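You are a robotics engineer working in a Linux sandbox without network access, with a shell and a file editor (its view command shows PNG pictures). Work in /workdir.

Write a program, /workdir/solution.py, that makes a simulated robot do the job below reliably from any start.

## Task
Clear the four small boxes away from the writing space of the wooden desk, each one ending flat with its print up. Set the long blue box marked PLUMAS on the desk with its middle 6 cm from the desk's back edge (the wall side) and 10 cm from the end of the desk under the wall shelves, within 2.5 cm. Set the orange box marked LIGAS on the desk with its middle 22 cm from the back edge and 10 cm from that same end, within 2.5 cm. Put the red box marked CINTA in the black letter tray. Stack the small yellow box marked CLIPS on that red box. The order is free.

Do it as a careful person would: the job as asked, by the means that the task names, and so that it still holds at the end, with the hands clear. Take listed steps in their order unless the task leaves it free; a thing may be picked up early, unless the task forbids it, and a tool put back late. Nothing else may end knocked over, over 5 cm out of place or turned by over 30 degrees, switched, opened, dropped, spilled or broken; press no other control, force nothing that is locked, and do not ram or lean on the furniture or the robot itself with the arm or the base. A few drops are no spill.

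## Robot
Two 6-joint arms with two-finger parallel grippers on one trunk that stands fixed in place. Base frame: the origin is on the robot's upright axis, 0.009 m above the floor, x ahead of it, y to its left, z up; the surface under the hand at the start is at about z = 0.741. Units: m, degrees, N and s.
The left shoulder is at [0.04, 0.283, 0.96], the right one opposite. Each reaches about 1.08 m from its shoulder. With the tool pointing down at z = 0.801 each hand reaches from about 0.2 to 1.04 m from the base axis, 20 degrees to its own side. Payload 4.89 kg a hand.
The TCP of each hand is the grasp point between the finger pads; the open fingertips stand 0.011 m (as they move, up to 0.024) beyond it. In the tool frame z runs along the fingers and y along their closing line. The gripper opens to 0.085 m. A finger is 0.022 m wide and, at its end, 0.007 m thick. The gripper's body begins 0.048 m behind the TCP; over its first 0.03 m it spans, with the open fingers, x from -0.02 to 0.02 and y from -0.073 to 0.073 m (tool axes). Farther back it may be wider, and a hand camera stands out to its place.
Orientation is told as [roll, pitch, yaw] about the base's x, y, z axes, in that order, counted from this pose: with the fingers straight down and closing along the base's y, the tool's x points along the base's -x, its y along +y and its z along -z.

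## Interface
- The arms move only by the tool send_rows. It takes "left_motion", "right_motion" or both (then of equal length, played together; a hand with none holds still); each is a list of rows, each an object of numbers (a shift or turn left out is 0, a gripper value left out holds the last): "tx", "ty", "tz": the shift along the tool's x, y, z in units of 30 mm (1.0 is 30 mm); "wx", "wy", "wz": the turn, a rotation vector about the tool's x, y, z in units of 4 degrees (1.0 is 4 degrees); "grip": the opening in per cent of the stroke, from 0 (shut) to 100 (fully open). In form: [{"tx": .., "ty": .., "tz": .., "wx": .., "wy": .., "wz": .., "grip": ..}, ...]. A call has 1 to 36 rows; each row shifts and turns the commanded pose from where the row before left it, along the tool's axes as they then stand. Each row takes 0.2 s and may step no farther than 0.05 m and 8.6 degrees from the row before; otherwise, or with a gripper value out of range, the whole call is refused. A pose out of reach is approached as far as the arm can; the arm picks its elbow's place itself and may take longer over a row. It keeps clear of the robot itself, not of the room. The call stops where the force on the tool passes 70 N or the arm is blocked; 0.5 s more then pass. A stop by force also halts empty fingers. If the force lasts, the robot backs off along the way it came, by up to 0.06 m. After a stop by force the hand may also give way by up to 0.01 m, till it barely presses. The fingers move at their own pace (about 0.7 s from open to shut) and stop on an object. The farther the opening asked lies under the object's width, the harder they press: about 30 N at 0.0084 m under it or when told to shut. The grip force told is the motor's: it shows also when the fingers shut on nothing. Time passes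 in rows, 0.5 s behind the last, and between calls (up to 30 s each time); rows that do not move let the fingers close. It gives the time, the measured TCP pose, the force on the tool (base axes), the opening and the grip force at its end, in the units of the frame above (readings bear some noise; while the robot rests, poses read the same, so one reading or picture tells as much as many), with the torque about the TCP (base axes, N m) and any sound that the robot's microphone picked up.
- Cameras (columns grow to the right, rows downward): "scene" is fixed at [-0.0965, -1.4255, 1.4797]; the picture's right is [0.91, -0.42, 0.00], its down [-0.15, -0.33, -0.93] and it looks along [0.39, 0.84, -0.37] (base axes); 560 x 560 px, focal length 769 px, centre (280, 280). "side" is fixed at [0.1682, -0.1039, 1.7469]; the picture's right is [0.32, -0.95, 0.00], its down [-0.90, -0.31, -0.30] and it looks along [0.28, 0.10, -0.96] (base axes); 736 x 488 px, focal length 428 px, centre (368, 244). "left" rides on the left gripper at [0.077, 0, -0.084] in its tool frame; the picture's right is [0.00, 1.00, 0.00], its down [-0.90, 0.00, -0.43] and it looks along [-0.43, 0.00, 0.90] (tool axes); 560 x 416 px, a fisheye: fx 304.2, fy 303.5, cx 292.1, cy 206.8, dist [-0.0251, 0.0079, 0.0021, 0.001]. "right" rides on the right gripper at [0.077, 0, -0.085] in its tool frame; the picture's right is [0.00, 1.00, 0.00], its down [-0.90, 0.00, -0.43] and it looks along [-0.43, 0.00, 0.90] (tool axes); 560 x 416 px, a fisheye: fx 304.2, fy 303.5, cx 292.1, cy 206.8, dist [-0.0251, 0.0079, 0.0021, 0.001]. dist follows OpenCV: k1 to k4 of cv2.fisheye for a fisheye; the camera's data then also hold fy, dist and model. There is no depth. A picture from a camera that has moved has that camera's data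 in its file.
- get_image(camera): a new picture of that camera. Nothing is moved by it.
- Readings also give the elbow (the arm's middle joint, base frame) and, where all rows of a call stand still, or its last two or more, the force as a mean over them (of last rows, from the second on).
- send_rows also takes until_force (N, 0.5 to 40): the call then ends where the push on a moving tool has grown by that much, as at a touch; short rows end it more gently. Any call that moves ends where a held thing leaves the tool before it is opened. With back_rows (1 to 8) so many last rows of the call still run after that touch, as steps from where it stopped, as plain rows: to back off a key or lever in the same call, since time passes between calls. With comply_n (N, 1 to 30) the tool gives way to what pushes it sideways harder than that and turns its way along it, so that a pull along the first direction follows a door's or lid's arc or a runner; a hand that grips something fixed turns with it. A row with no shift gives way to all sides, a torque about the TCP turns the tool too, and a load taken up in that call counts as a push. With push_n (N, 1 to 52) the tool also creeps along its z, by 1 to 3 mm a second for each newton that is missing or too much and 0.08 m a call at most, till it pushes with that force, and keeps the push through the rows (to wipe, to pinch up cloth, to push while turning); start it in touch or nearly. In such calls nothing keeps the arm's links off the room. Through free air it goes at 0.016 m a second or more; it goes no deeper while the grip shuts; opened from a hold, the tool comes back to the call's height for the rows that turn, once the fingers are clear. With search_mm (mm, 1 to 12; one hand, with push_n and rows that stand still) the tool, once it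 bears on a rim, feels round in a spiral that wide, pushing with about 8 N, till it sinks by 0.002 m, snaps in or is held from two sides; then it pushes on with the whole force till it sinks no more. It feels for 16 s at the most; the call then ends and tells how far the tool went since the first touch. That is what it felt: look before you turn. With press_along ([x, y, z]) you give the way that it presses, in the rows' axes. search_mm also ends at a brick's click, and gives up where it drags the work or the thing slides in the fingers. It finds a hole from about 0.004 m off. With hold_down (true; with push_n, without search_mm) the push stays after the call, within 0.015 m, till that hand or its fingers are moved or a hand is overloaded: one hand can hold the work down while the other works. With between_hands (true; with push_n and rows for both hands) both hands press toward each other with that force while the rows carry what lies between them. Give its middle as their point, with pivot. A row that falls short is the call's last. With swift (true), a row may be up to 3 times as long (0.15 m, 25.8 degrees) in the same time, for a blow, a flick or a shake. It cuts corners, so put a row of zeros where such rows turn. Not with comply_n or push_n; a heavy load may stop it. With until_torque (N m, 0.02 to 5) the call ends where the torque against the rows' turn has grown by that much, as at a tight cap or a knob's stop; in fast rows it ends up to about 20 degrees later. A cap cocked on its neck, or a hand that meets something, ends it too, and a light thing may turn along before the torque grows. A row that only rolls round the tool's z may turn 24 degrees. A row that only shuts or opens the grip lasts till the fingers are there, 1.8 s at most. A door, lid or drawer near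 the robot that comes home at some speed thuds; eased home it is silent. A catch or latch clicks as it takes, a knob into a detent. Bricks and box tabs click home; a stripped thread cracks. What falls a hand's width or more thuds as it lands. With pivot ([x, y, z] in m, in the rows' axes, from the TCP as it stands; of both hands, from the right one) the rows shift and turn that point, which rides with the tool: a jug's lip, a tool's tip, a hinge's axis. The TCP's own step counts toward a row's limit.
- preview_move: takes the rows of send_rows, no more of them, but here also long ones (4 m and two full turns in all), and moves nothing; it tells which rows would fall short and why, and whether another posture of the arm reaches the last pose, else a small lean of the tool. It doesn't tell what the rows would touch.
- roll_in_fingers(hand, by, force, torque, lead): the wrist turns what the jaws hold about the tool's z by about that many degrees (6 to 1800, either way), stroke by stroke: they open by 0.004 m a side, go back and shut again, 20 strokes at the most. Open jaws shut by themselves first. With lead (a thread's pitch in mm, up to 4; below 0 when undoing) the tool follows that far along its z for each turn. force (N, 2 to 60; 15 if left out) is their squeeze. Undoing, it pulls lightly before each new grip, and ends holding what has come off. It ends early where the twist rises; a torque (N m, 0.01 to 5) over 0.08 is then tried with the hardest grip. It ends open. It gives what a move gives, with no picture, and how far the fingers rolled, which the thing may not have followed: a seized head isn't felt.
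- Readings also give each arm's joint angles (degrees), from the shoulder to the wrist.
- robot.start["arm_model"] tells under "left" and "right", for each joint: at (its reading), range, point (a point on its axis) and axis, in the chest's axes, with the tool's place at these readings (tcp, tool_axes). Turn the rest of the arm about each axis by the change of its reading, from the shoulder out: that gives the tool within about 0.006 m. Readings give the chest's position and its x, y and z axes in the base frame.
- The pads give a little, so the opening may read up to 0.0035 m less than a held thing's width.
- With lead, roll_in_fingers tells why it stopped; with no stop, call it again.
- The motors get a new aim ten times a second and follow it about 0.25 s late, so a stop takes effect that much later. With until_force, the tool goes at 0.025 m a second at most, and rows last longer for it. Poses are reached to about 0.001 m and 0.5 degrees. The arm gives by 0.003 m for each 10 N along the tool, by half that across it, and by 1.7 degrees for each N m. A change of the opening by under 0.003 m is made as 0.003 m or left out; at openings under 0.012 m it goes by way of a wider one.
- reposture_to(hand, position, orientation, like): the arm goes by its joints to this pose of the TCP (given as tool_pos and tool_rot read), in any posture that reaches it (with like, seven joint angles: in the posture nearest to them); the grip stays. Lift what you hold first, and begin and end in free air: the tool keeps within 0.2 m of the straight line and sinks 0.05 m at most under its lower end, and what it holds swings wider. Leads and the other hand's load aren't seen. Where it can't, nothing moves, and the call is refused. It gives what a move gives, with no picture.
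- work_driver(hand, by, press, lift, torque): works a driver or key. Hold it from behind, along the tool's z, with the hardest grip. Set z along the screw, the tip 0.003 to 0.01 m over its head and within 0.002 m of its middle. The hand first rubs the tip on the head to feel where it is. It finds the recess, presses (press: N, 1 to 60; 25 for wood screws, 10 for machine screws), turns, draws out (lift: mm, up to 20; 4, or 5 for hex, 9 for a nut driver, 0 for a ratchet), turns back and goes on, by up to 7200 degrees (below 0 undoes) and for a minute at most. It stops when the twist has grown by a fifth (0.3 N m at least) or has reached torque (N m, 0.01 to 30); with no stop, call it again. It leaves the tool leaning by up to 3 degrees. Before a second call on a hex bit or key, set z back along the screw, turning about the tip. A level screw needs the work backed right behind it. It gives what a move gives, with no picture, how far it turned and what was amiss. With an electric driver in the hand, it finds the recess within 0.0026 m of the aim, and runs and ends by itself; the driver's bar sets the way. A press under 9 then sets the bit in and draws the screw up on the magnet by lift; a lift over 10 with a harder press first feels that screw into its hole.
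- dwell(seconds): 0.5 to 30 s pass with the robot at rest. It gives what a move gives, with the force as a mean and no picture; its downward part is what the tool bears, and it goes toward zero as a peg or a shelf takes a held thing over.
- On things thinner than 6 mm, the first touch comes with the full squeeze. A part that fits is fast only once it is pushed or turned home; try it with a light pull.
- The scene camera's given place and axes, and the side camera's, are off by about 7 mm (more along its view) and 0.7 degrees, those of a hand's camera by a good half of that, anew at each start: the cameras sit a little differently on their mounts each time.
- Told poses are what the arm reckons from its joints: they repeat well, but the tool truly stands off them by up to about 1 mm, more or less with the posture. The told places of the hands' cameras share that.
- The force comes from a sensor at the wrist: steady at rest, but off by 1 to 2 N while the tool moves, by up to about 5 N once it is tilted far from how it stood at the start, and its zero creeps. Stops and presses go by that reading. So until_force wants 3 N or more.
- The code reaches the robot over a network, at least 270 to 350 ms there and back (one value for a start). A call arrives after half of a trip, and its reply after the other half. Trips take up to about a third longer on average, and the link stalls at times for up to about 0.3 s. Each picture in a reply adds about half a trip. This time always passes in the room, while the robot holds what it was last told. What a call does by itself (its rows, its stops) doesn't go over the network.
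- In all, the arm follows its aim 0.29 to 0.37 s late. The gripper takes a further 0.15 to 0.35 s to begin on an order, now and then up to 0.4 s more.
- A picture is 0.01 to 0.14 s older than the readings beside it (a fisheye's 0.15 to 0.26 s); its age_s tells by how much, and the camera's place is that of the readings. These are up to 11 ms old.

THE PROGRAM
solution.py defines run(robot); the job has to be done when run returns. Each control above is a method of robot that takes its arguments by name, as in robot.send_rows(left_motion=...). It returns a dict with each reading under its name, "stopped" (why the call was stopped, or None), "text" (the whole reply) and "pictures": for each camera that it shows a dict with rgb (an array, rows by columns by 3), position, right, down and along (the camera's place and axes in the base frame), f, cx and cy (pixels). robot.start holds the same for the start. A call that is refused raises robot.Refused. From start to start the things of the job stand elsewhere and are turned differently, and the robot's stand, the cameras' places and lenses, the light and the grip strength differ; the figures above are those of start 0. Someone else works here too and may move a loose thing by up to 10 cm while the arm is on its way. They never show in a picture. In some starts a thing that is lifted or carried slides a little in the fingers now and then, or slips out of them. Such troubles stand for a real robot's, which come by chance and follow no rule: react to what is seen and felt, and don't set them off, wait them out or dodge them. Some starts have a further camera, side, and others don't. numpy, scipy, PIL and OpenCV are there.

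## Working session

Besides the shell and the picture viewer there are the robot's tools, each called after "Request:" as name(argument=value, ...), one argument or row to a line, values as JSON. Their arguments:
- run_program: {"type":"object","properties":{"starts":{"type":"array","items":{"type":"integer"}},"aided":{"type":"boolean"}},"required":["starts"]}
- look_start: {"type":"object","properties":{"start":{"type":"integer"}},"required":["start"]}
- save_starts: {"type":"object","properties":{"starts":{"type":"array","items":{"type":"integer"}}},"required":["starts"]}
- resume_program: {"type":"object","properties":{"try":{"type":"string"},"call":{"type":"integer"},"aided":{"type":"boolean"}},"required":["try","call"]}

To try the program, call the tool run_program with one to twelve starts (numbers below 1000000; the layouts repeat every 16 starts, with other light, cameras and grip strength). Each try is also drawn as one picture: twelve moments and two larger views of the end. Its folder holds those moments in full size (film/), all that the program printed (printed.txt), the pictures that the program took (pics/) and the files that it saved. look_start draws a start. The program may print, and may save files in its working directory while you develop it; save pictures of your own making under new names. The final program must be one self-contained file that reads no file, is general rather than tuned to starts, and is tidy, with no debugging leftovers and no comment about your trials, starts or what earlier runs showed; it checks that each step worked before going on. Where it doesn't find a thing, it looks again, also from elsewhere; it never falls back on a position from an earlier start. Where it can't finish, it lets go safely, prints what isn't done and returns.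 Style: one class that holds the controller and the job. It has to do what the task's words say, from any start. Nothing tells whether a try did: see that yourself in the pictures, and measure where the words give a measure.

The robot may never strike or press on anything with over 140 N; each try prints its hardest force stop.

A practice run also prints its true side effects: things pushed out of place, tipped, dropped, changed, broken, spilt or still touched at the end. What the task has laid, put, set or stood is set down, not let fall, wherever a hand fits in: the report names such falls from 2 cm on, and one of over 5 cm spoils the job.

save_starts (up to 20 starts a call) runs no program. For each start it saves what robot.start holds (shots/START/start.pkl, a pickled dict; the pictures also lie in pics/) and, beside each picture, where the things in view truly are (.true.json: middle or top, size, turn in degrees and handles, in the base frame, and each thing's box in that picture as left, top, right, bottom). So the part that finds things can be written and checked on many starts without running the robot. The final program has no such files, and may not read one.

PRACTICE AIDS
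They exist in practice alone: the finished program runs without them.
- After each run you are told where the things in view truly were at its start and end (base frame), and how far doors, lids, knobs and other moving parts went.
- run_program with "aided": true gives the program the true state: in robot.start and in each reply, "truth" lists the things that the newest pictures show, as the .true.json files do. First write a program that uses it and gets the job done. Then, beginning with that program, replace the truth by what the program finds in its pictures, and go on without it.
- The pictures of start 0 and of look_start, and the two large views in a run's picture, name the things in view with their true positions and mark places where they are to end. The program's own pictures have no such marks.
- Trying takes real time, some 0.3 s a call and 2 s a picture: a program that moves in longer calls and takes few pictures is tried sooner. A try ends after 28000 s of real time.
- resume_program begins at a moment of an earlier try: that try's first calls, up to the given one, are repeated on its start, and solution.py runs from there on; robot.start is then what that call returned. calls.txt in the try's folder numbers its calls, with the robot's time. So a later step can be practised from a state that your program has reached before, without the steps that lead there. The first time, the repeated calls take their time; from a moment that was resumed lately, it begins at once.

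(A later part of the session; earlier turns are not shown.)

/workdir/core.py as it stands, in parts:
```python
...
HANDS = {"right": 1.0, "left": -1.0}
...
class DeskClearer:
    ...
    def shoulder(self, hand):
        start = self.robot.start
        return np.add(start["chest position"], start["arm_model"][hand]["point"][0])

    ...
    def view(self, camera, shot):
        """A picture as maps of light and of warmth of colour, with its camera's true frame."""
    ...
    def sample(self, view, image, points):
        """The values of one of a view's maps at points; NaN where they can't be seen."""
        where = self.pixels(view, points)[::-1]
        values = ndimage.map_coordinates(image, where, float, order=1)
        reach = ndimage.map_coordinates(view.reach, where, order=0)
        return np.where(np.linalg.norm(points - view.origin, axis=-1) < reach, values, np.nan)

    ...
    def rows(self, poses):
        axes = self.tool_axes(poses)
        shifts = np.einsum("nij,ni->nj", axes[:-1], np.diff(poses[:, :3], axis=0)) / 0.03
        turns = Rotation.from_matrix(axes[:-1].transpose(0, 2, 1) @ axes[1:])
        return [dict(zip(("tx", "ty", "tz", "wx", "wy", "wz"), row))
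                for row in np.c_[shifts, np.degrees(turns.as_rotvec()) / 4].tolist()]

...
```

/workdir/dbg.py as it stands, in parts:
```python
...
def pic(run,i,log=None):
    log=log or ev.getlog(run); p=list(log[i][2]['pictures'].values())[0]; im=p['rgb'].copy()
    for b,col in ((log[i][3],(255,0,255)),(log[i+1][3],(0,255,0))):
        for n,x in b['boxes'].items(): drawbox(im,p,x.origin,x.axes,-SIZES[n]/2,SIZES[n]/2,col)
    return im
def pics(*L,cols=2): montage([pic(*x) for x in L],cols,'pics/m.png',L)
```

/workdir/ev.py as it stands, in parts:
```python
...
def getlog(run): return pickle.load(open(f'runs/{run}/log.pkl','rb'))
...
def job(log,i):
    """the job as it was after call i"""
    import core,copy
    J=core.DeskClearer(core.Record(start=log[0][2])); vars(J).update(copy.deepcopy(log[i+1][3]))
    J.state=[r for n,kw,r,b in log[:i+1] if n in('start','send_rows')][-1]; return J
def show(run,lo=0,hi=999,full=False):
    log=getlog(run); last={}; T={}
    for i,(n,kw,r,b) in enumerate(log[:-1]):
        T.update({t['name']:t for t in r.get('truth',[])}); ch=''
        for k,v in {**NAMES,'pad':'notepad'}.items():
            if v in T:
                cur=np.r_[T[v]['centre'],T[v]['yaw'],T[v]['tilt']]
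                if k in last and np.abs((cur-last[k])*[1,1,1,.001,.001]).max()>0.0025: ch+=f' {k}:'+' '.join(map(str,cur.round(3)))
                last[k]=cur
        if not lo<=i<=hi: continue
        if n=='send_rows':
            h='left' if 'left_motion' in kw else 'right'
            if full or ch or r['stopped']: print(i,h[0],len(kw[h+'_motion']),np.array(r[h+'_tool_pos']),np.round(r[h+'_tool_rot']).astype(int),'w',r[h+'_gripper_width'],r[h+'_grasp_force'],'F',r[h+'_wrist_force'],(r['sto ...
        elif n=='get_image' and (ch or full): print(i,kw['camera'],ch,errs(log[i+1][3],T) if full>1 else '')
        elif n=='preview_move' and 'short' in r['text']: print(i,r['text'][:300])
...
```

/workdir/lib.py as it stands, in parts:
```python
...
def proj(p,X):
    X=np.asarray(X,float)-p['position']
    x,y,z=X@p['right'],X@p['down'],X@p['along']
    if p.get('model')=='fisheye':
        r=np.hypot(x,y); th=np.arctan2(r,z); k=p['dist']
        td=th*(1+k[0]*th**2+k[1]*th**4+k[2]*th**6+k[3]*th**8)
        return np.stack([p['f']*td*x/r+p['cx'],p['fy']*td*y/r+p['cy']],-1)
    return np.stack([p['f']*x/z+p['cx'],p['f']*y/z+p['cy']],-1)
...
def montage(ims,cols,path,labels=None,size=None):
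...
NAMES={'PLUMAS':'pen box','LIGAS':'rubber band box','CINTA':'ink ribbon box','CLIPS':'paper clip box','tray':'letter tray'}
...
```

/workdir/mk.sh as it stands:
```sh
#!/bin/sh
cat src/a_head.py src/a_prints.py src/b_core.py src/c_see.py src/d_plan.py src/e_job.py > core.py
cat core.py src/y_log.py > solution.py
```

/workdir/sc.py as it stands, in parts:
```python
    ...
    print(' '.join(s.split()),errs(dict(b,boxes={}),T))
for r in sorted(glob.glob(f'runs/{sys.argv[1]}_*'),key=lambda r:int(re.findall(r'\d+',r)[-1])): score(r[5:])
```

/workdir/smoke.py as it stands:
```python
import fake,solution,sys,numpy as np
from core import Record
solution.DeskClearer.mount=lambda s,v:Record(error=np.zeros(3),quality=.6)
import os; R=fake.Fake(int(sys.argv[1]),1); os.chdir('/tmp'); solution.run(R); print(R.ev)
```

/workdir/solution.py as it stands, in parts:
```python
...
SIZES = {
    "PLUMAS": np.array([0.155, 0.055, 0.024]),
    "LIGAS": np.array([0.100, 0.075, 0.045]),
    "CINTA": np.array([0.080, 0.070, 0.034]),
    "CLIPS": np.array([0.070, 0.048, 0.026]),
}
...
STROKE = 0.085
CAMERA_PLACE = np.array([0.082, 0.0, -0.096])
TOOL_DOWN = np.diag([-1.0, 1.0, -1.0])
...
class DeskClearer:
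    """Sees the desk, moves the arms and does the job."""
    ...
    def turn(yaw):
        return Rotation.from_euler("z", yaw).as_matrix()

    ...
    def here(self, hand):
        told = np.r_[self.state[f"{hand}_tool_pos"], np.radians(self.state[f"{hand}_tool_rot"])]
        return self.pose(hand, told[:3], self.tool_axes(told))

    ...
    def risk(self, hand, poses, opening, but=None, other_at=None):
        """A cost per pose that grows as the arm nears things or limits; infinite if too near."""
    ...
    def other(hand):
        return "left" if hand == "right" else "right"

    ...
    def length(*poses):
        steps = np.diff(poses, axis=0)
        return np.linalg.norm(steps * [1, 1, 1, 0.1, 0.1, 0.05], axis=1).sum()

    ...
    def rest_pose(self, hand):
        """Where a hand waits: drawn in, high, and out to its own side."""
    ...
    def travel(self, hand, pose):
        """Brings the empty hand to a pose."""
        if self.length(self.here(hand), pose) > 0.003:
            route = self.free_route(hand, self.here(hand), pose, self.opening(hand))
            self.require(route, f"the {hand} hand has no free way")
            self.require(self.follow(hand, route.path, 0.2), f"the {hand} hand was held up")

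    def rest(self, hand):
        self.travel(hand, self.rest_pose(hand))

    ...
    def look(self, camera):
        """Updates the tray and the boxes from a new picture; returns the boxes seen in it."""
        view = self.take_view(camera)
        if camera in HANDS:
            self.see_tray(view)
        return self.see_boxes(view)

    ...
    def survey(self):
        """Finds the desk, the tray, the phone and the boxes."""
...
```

Request:
run_program(
  starts=[4,9,11,15,0,7],
  aided=true,
)

```text
start 4: the program ran to its end; ended at 521 s after 260 calls; force stops 0; side effects: ribbons tipped; ribbons was dropped, not set down; ink ribbon box was let fall 6 cm into its place; picture: runs/012_start4/film.png
truly, at the start (base frame, m): pen box middle [0.423, -0.234, 0.77], turned -91.0 degrees; clerk desk top top [0.648, 0.742, 0.758], turned -91.0 degrees; rubber band box middle [0.382, 0.037, 0.781], turned -91.0 degrees; ink ribbon box middle [0.587, -0.191, 0.775], turned 178.0 degrees; letter tray middle [0.614, 0.122, 0.791], turned 92.0 degrees; paper clip box middle [0.431, -0.071, 0.771], turned 42.0 degrees; desk phone nine key middle [0.635, 0.392, 0.802], slid to -0.0 (shut 0.0, open 0.002); desk phone zero key middle [0.62, 0.415, 0.796], slid to -0.0 (shut 0.0, open 0.002); desk phone middle [0.669, 0.441, 0.801], turned -101.0 degrees
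truly, at the end (base frame, m): pen box middle [0.899, -0.211, 0.77], turned -92.0 degrees; clerk desk top top [0.648, 0.742, 0.758], turned -91.0 degrees; rubber band box middle [0.739, -0.208, 0.781], turned -91.0 degrees; ink ribbon box middle [0.623, -0.039, 0.793], turned 176.0 degrees; letter tray middle [0.614, 0.122, 0.791], turned 92.0 degrees; paper clip box middle [0.498, -0.133, 0.771], turned -1.0 degrees; notepad middle [0.409, 0.446, 0.762], turned -11.0 degrees; handset middle [0.674, 0.505, 0.824], turned -101.0 degrees; desk phone zero key middle [0.62, 0.415, 0.796], slid to -0.0 (shut 0.0, open 0.002); desk phone nine key middle [0.635, 0.392, 0.802], slid to -0.0 (shut 0.0, open 0.002); computer mouse middle [0.442, 0.795, 0.777], turned -99.0 degrees; pencil middle [0.724, 0.656, 0.848], turned -29.0 degrees; pen middle [0.727, 0.625, 0.833], turned 29.0 degrees; desk phone middle [0.669, 0.441, 0.801], turned -101.0 degrees; pen middle [0.751, 0.612, 0.833], turned 91.0 degrees; marker pen middle [0.754, 0.656, 0.83], turned 16.0 degrees
truly, parts that move: desk phone nine key slides from 0 (shut) to 2 (open) mm: -0 at the start, -0 to -0 on the way, -0 at the end; desk phone zero key slides from 0 (shut) to 2 (open) mm: -0 at the start, -0 to -0 on the way, -0 at the end; top desk pedestal drawer slides from 0 (shut) to 405 (open) mm: 0 at the start, 0 to 0 on the way, 0 at the end
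21 Trouble: CINTA is no longer there.
33 STAGED DROP CINTA 0.01
38 Trouble: CINTA slipped out of the fingers.
260 Not done: CINTA, CLIPS.
261 cpu 95

start 9: the program ran to its end; ended at 302 s after 157 calls; force stops 0; side effects: ribbons tipped; ribbons was dropped, not set down; ink ribbon box was let fall 8 cm into its place; picture: runs/012_start9/film.png
truly, at the start (base frame, m): pen box middle [0.454, -0.091, 0.753], turned -89.0 degrees; clerk desk top top [0.707, 0.777, 0.741], turned -89.0 degrees; rubber band box middle [0.608, 0.143, 0.763], turned -89.0 degrees; ink ribbon box middle [0.576, 0.003, 0.758], turned -113.0 degrees; letter tray middle [0.88, 0.233, 0.773], turned 157.0 degrees; paper clip box middle [0.496, 0.175, 0.754], turned 126.0 degrees; desk phone nine key middle [0.752, 0.516, 0.785], slid to -0.0 (shut 0.0, open 0.002); desk phone zero key middle [0.736, 0.539, 0.779], slid to -0.0 (shut 0.0, open 0.002); desk phone middle [0.784, 0.566, 0.784], turned -99.0 degrees; handset middle [0.787, 0.63, 0.807], turned -99.0 degrees; notepad middle [0.524, 0.562, 0.745], turned -9.0 degrees
truly, at the end (base frame, m): 
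truly, parts that move: desk phone nine key slides from 0 (shut) to 2 (open) mm: -0 at the start, -0 to -0 on the way, -0 at the end; desk phone zero key slides from 0 (shut) to 2 (open) mm: -0 at the start, -0 to -0 on the way, -0 at the end; top desk pedestal drawer slides from 0 (shut) to 405 (open) mm: 0 at the start, 0 to 0 on the way, 0 at the end; middle desk pedestal drawer slides from 0 (shut) to 405 (open) mm: 0 at the start, 0 to 0 on the way, 0 at the end
24 STAGED DROP CINTA 0.001
29 Trouble: CINTA slipped out of the fingers.
157 Not done: CINTA, CLIPS.
158 cpu 54

start 11: the program ran to its end; ended at 333 s after 159 calls; force stops 0; side effects: ribbons tipped; ribbons was dropped, not set down; ink ribbon box was let fall 8 cm into its place; picture: runs/012_start11/film.png
truly, at the start (base frame, m): pen box middle [0.437, -0.019, 0.771], turned -91.0 degrees; clerk desk top top [0.643, 0.789, 0.759], turned -91.0 degrees; rubber band box middle [0.346, 0.147, 0.781], turned -91.0 degrees; ink ribbon box middle [0.496, -0.212, 0.776], turned -94.0 degrees; letter tray middle [0.665, 0.099, 0.791], turned 85.0 degrees; paper clip box middle [0.356, -0.029, 0.772], turned -130.0 degrees; desk phone nine key middle [0.677, 0.398, 0.802], slid to -0.0 (shut 0.0, open 0.002); desk phone zero key middle [0.662, 0.421, 0.797], slid to -0.0 (shut 0.0, open 0.002); notepad middle [0.45, 0.452, 0.763], turned -11.0 degrees
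truly, at the end (base frame, m): 
truly, parts that move: desk phone nine key slides from 0 (shut) to 2 (open) mm: -0 at the start, -0 to -0 on the way, -0 at the end; desk phone zero key slides from 0 (shut) to 2 (open) mm: -0 at the start, -0 to -0 on the way, -0 at the end
25 STAGED DROP CINTA 0.004
30 Trouble: CINTA slipped out of the fingers.
159 Not done: CINTA, CLIPS.
160 cpu 58

start 15: the program ran to its end; ended at 310 s after 152 calls; force stops 0; side effects: none; picture: runs/012_start15/film.png
truly, at the start (base frame, m): pen box middle [0.372, -0.185, 0.77], turned -94.0 degrees; clerk desk top top [0.703, 0.788, 0.758], turned -94.0 degrees; rubber band box middle [0.38, 0.311, 0.781], turned -94.0 degrees; ink ribbon box middle [0.558, 0.195, 0.775], turned 48.0 degrees; letter tray middle [0.826, 0.244, 0.791], turned -1.0 degrees; paper clip box middle [0.429, -0.048, 0.771], turned 146.0 degrees; desk phone nine key middle [0.723, 0.528, 0.802], slid to -0.0 (shut 0.0, open 0.002); desk phone zero key middle [0.709, 0.552, 0.796], slid to -0.0 (shut 0.0, open 0.002); desk phone middle [0.759, 0.576, 0.801], turned -104.0 degrees; notepad middle [0.5, 0.596, 0.762], turned -14.0 degrees; handset middle [0.768, 0.639, 0.824], turned -104.0 degrees
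truly, at the end (base frame, m): pen box middle [0.895, -0.179, 0.77], turned -94.0 degrees; clerk desk top top [0.703, 0.788, 0.758], turned -94.0 degrees; rubber band box middle [0.734, -0.163, 0.781], turned -94.0 degrees; ink ribbon box middle [0.83, 0.247, 0.779], turned 89.0 degrees; letter tray middle [0.826, 0.244, 0.791], turned -1.0 degrees; paper clip box middle [0.83, 0.247, 0.809], turned 88.0 degrees; notepad middle [0.5, 0.596, 0.762], turned -14.0 degrees; desk phone zero key middle [0.709, 0.552, 0.796], slid to -0.0 (shut 0.0, open 0.002); desk phone nine key middle [0.723, 0.528, 0.802], slid to -0.0 (shut 0.0, open 0.002); computer mouse middle [0.5, 0.854, 0.777], turned -102.0 degrees; handset middle [0.768, 0.639, 0.824], turned -104.0 degrees; desk phone middle [0.759, 0.576, 0.801], turned -104.0 degrees
truly, parts that move: desk phone nine key slides from 0 (shut) to 2 (open) mm: -0 at the start, -0 to -0 on the way, -0 at the end; desk phone zero key slides from 0 (shut) to 2 (open) mm: -0 at the start, -0 to -0 on the way, -0 at the end; top desk pedestal drawer slides from 0 (shut) to 405 (open) mm: 0 at the start, 0 to 0 on the way, 0 at the end; middle desk pedestal drawer slides from 0 (shut) to 405 (open) mm: 0 at the start, 0 to 0 on the way, 0 at the end
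17 Trouble: PLUMAS has moved.
64 STAGED DROP CINTA 0.002
69 Trouble: the hand was held up with CINTA.
103 STAGED DROP CLIPS 0.01
108 Trouble: CLIPS slipped out of the fingers.
152 All four boxes are in their places.
153 cpu 40

start 0: the program ran to its end; ended at 966 s after 421 calls; force stops 0; side effects: ribbons tipped; ribbons was dropped, not set down; ink ribbon box was let fall 7 cm into its place; picture: runs/012_start0/film.png
truly, at the start (base frame, m): pen box middle [0.337, -0.187, 0.753], turned -94.0 degrees; clerk desk top top [0.637, 0.746, 0.741], turned -94.0 degrees; rubber band box middle [0.295, 0.211, 0.763], turned -94.0 degrees; ink ribbon box middle [0.443, -0.086, 0.758], turned 64.0 degrees; letter tray middle [0.745, 0.079, 0.773], turned -170.0 degrees; paper clip box middle [0.372, 0.029, 0.754], turned -64.0 degrees; desk phone nine key middle [0.658, 0.489, 0.784], slid to -0.0 (shut 0.0, open 0.002); desk phone zero key middle [0.644, 0.513, 0.779], slid to -0.0 (shut 0.0, open 0.002); desk phone middle [0.694, 0.536, 0.784], turned -104.0 degrees; handset middle [0.703, 0.6, 0.806], turned -104.0 degrees
truly, at the end (base frame, m): pen box middle [0.834, -0.216, 0.753], turned -94.0 degrees; clerk desk top top [0.637, 0.746, 0.741], turned -94.0 degrees; rubber band box middle [0.674, -0.205, 0.763], turned -94.0 degrees; ink ribbon box middle [0.587, 0.038, 0.776], turned 92.0 degrees; letter tray middle [0.745, 0.079, 0.773], turned -170.0 degrees; paper clip box middle [0.372, 0.029, 0.754], turned -64.0 degrees; notepad middle [0.435, 0.556, 0.745], turned -14.0 degrees; desk phone zero key middle [0.644, 0.513, 0.779], slid to -0.0 (shut 0.0, open 0.002); desk phone nine key middle [0.658, 0.489,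 0.784], slid to -0.0 (shut 0.0, open 0.002); handset middle [0.703, 0.6, 0.806], turned -104.0 degrees; computer mouse middle [0.434, 0.812, 0.76], turned -102.0 degrees; desk phone middle [0.694, 0.536, 0.784], turned -104.0 degrees; pen middle [0.764, 0.717, 0.815], turned 26.0 degrees
truly, parts that move: desk phone nine key slides from 0 (shut) to 2 (open) mm: -0 at the start, -0 to -0 on the way, -0 at the end; desk phone zero key slides from 0 (shut) to 2 (open) mm: -0 at the start, -0 to -0 on the way, -0 at the end; top desk pedestal drawer slides from 0 (shut) to 405 (open) mm: 0 at the start, 0 to 0 on the way, 0 at the end; middle desk pedestal drawer slides from 0 (shut) to 405 (open) mm: 0 at the start, 0 to 0 on the way, 0 at the end
23 STAGED DROP CINTA 0.012
28 Trouble: CINTA slipped out of the fingers.
88 Trouble: CINTA is no longer there.
104 Trouble: CINTA is no longer there.
122 Trouble: CINTA is no longer there.
140 Trouble: CINTA is no longer there.
158 Trouble: CINTA is no longer there.
176 Trouble: CINTA is no longer there.
191 Trouble: CINTA is no longer there.
209 Trouble: CINTA is no longer there.
224 Trouble: CINTA is no longer there.
239 Trouble: CINTA is no longer there.
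254 Trouble: CINTA is no longer there.
269 Trouble: CINTA is no longer there.
287 Trouble: CINTA is no longer there.
302 Trouble: CINTA is no longer there.
317 Trouble: CINTA is no longer there.
332 Trouble: CINTA is no longer there.
350 Trouble: CINTA is no longer there.
368 Trouble: CINTA is no longer there.
386 Trouble: CINTA is no longer there.
401 Trouble: CINTA is no longer there.
419 Trouble: CINTA is no longer there.
421 Not done: CINTA, CLIPS.
422 cpu 148

start 7: the program ran to its end; ended at 389 s after 191 calls; force stops 0; side effects: ribbons tipped; ribbons was dropped, not set down; ink ribbon box was let fall 5 cm into its place; picture: runs/012_start7/film.png
truly, at the start (base frame, m): pen box middle [0.498, 0.033, 0.77], turned -85.0 degrees; clerk desk top top [0.575, 0.896, 0.758], turned -85.0 degrees; rubber band box middle [0.346, 0.037, 0.78], turned -85.0 degrees; ink ribbon box middle [0.646, 0.027, 0.775], turned 106.0 degrees; letter tray middle [0.706, 0.223, 0.79], turned -85.0 degrees; paper clip box middle [0.521, -0.129, 0.771], turned -83.0 degrees; desk phone nine key middle [0.648, 0.519, 0.802], slid to -0.0 (shut 0.0, open 0.002); desk phone zero key middle [0.63, 0.541, 0.796], slid to -0.0 (shut 0.0, open 0.002); desk phone middle [0.675, 0.572, 0.801], turned -95.0 degrees; handset middle [0.674, 0.636, 0.824], turned -95.0 degrees; notepad middle [0.416, 0.549, 0.762], turned -5.0 degrees
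truly, at the end (base frame, m): pen box middle [0.919, -0.027, 0.77], turned -85.0 degrees; clerk desk top top [0.575, 0.896, 0.758], turned -85.0 degrees; rubber band box middle [0.76, -0.04, 0.78], turned -130.0 degrees; ink ribbon box middle [0.668, 0.027, 0.798], turned -11.0 degrees; letter tray middle [0.706, 0.223, 0.791], turned -85.0 degrees; paper clip box middle [0.521, -0.129, 0.771], turned -83.0 degrees; notepad middle [0.416, 0.549, 0.762], turned -5.0 degrees; desk phone zero key middle [0.63, 0.541, 0.796], slid to -0.0 (shut 0.0, open 0.002); desk phone nine key middle [0.648, 0.519, 0.802], slid to -0.0 (shut 0.0, open 0.002); handset middle [0.674, 0.636, 0.824], turned -95.0 degrees; desk phone middle [0.675, 0.572, 0.801], turned -95.0 degrees; pen middle [0.715, 0.76, 0.833], turned 35.0 degrees; pencil middle [0.709, 0.791, 0.847], turned -23.0 degrees; pen middle [0.739, 0.75, 0.833], turned 97.0 degrees
truly, parts that move: desk phone nine key slides from 0 (shut) to 2 (open) mm: -0 at the start, -0 to -0 on the way, -0 at the end; desk phone zero key slides from 0 (shut) to 2 (open) mm: -0 at the start, -0 to -0 on the way, -0 at the end; top desk pedestal drawer slides from 0 (shut) to 405 (open) mm: 0 at the start, 0 to 0 on the way, 0 at the end; middle desk pedestal drawer slides from 0 (shut) to 405 (open) mm: 0 at the start, 0 to 0 on the way, 0 at the end
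21 STAGED DROP CINTA 0.017
25 Trouble: CINTA slipped out of the fingers.
108 Trouble: LIGAS has moved.
191 Not done: CINTA, CLIPS.
192 cpu 69
```

```bash
cd /workdir && cat > t20.py <<'E'
from dbg import *
import sys
ims=[];labs=[]
for r in sorted(glob.glob(f'runs/{sys.argv[1]}')):
    run=r[5:]; log=ev.getlog(run); C=[]
    for i,(n,kw,rep,b) in enumerate(log[:-1]):
        if n!='get_image' or kw['camera'] not in HANDS: continue
        for t in rep['truth']:
            if t['name'] in NAMES.values() and t['tilt']>15:
                p=rep['pictures'][kw['camera']]; uv=proj(p,t['centre']); d=np.linalg.norm(np.subtract(t['centre'],p['position']))
                C.append((i,np.hypot(*(uv-[290,170]))+200*d,cv2.getRectSubPix(p['rgb'],(int(65/d),)*2,tuple(map(float,uv))),t['tilt']))
    for c in C[:1]+sorted(C[2:],key=lambda c:c[1])[:12:4]: ims.append(c[2]); labs.append(f'{run[9:]} {c[0]} t{c[3]}')
montage(ims,4 if len(ims)<17 else 8,'pics/m.png',labs,(190,190))
E
python t20.py '012_*'; python ev.py 012_start15 62 112 | cut -c1-180
```

```text
66 l 19 [0.7   0.248 0.867] [ 0  0 89] w 0.0688 13.8 F [0.1, 0.5, -0.4]   CINTA:0.699 0.248 0.863 89.0 0.0 
67 l 2 [0.7   0.248 0.867] [ 0  0 89] w 0.0848 0.0 F [0.1, 0.4, 0.1]   CINTA:0.699 0.248 0.84 88.0 0.0 
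71 l 13 [0.592 0.197 0.819] [ 0  0 87] w 0.0688 16.5 F [0.7, 0.0, -0.4]   CINTA:0.592 0.198 0.792 86.0 0.0 
74 l 11 [0.592 0.197 0.802] [ 0  0 87] w 0.0688 16.4 F [0.5, -0.2, 0.1]  in row 9 (left hand): the force on the too  CINTA:0.592 0.198 0.775 86.0 0.0 
88 l 21 [0.83  0.245 0.8  ] [ 0  0 89] w 0.0684 14.4 F [0.4, 0.0, -0.5]   CINTA:0.83 0.246 0.797 88.0 1.0 
91 l 11 [0.83  0.245 0.783] [ 0  0 89] w 0.0684 14.5 F [0.9, -0.7, 0.6]  in row 10 (left hand): the force on the to  CINTA:0.83 0.246 0.779 88.0 0.0 
105 l 29 [0.828 0.195 0.844] [  0   0 -92] w 0.048 20.7 F [0.5, -0.5, -0.8]   CLIPS:0.828 0.194 0.832 88.0 1.0 
106 l 2 [0.828 0.195 0.844] [  0   0 -92] w 0.0624 0.0 F [0.8, -0.4, -0.5]   CLIPS:0.835 0.176 0.792 89.0 33.0 
107 l 2 [0.828 0.194 0.843] [  0   0 -92] w 0.042 0.0 F [0.6, 0.0, -0.4]   CLIPS:0.833 0.173 0.791 89.0 31.0 
```

View /workdir/pics/m.png

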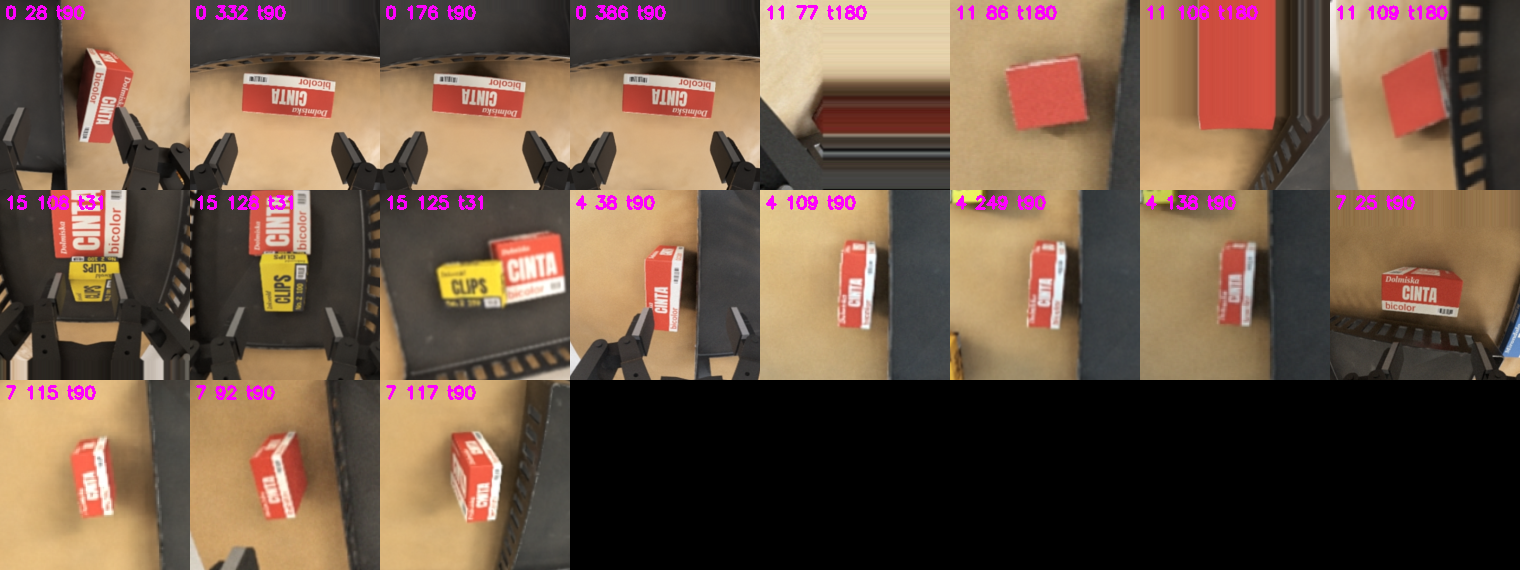

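```bash
cd /workdir && python - <<'E'
s=open('src/y_log.py').read(); i=s.index("DROPS=")
open('src/y_drop.py','w').write(s[i:]); open('src/y_log.py','w').write(s[:i])
E
cat > src/y_sides.py <<'E'
def _sides(self):
    self.survey()
    for name in SIZES:
        for quarter in range(4):
            box=self.boxes[name]; S=SIZES[name]; facing=box.axes@self.turn(quarter*np.pi/2); best=[]
            for hand in HANDS:
                tool=facing@Rotation.from_euler('y',-.35).as_matrix()@TOOL_DOWN
                target=box.origin+facing@[-S[quarter%2]/2,0,0]
                pose=self.pose(hand,target-tool@(CAMERA_PLACE+.165*np.array([-.35,0,.94])),tool)
                best.append((self.risk(hand,pose[None],STROKE,other_at=self.rest_pose(self.other(hand)))[0]+self.length(self.here(hand),pose),hand,pose))
            c,hand,pose=min(best,key=lambda b:b[0])
            if c<4:
                try: self.rest(self.other(hand)); self.travel(hand,pose); print(name,quarter,name in self.look(hand))
                except RuntimeError as e: print(e)
DeskClearer.run=_sides
E
./mk.sh; cat src/y_sides.py >> solution.py; python smoke.py 1 | tr '\n' ';'
```

```text
16 PLUMAS 0 True;19 PLUMAS 1 True;22 PLUMAS 2 True;27 PLUMAS 3 True;30 LIGAS 0 True;33 LIGAS 1 True;36 LIGAS 2 True;41 LIGAS 3 True;46 CINTA 0 False;49 CINTA 1 True;53 CINTA 2 True;56 CINTA 3 True;59 CLIPS 0 True;62 CLIPS 1 True;67 CLIPS 2 True;70 CLIPS 3 True;71 cpu 12;['moved CINTA', 'moved CLIPS'];
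```

Request:
run_program(
  starts=[1],
  aided=true,
)

```text
start 1: the program ran to its end; ended at 164 s after 70 calls; force stops 0; side effects: none; picture: runs/013_start1/film.png
truly, at the start (base frame, m): pen box middle [0.453, -0.164, 0.762], turned -89.0 degrees; clerk desk top top [0.63, 0.761, 0.75], turned -89.0 degrees; rubber band box middle [0.562, 0.106, 0.773], turned -89.0 degrees; ink ribbon box middle [0.603, -0.236, 0.767], turned 47.0 degrees; letter tray middle [0.793, 0.086, 0.783], turned 176.0 degrees; paper clip box middle [0.44, 0.024, 0.763], turned 48.0 degrees; desk phone nine key middle [0.675, 0.377, 0.794], slid to -0.0 (shut 0.0, open 0.002); desk phone zero key middle [0.659, 0.4, 0.789], slid to -0.0 (shut 0.0, open 0.002); notepad middle [0.447, 0.425, 0.754], turned -9.0 degrees; desk phone middle [0.707, 0.428, 0.794], turned -99.0 degrees; handset middle [0.71, 0.492, 0.816], turned -99.0 degrees
truly, at the end (base frame, m): pen box middle [0.453, -0.164, 0.762], turned -89.0 degrees; rubber band box middle [0.562, 0.106, 0.773], turned -89.0 degrees; ink ribbon box middle [0.603, -0.236, 0.767], turned 47.0 degrees; letter tray middle [0.793, 0.086, 0.783], turned 176.0 degrees; paper clip box middle [0.44, 0.024, 0.763], turned 48.0 degrees; top desk pedestal drawer middle [0.59, 0.06, 0.521], slid to 0.0 (shut 0.0, open 0.405); notepad middle [0.447, 0.425, 0.754], turned -9.0 degrees; desk phone nine key middle [0.675, 0.377, 0.794], slid to -0.0 (shut 0.0, open 0.002); desk phone zero key middle [0.659, 0.4, 0.789], slid to -0.0 (shut 0.0, open 0.002)
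truly, parts that move: desk phone nine key slides from 0 (shut) to 2 (open) mm: -0 at the start, -0 to -0 on the way, -0 at the end; desk phone zero key slides from 0 (shut) to 2 (open) mm: -0 at the start, -0 to -0 on the way, -0 at the end; top desk pedestal drawer slides from 0 (shut) to 405 (open) mm: 0 at the start, 0 to 0 on the way, 0 at the end
16 PLUMAS 0 True
19 PLUMAS 1 True
22 PLUMAS 2 True
27 PLUMAS 3 True
30 LIGAS 0 True
33 LIGAS 1 True
36 LIGAS 2 True
41 LIGAS 3 True
46 CINTA 0 True
49 CINTA 1 True
53 CINTA 2 True
56 CINTA 3 True
59 CLIPS 0 True
62 CLIPS 1 True
67 CLIPS 2 True
70 CLIPS 3 True
71 cpu 15
```

```bash
cd /workdir && cat > t19.py <<'E'
# rectifies the side faces
from dbg import *
cv2.setNumThreads(1)
out={(n,k):[] for n in SIZES for k in range(4)}; M=.004; res=.00025
for r in sorted(glob.glob('runs/013_*')):
    run=r[5:]; log=ev.getlog(run)
    for i,(n,kw,rep,b) in enumerate(log[:-1]):
        if n!='get_image' or kw['camera'] not in HANDS or not b['desk']: continue
        J=ev.job(log,i); c=kw['camera']; V=None; o=np.array(rep['pictures'][c]['position'])
        for name,x in J.boxes.items():
            d=np.linalg.norm(x.origin-o)
            for k in range(4):
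                A=x.axes@J.turn(k*np.pi/2)@Rotation.from_euler('x',np.pi/2).as_matrix(); S=np.abs(A.T@x.axes)@SIZES[name]
                q=(o-x.origin-A[:,2]*S[2]/2)@A[:,2]/d/d
                if q<1.2: continue
                V=V or J.view(c,rep['pictures'][c])
                X,Y=np.meshgrid(*[(np.arange(round((s+2*M)/res))+.5)*res-s/2-M for s in S[:2]])
                im=J.sample(V,V.light,x.origin+np.dstack([X,-Y,0*X+S[2]/2])@A.T)
                if np.isfinite(im).mean()>.97: out[name,k].append((q,np.nan_to_num(im).clip(0,255).astype(np.uint8)))
out={k:max(L,key=lambda a:a[0])[1] for k,L in out.items()}; pickle.dump(out,open('sides.pkl','wb')); rows=[]
for n in SIZES:
    r=[]
    for k in range(4):
        im=np.dstack([out[n,k]]*3); cv2.rectangle(im,(16,16),(im.shape[1]-17,im.shape[0]-17),(0,0,255),1); r.append(im)
    r=np.hstack(r); rows.append(np.pad(r,((0,4),(0,1810-r.shape[1]),(0,0))))
cv2.imwrite('pics/m.png',np.vstack(rows))
E
python t19.py
```

```text
(no output)
```

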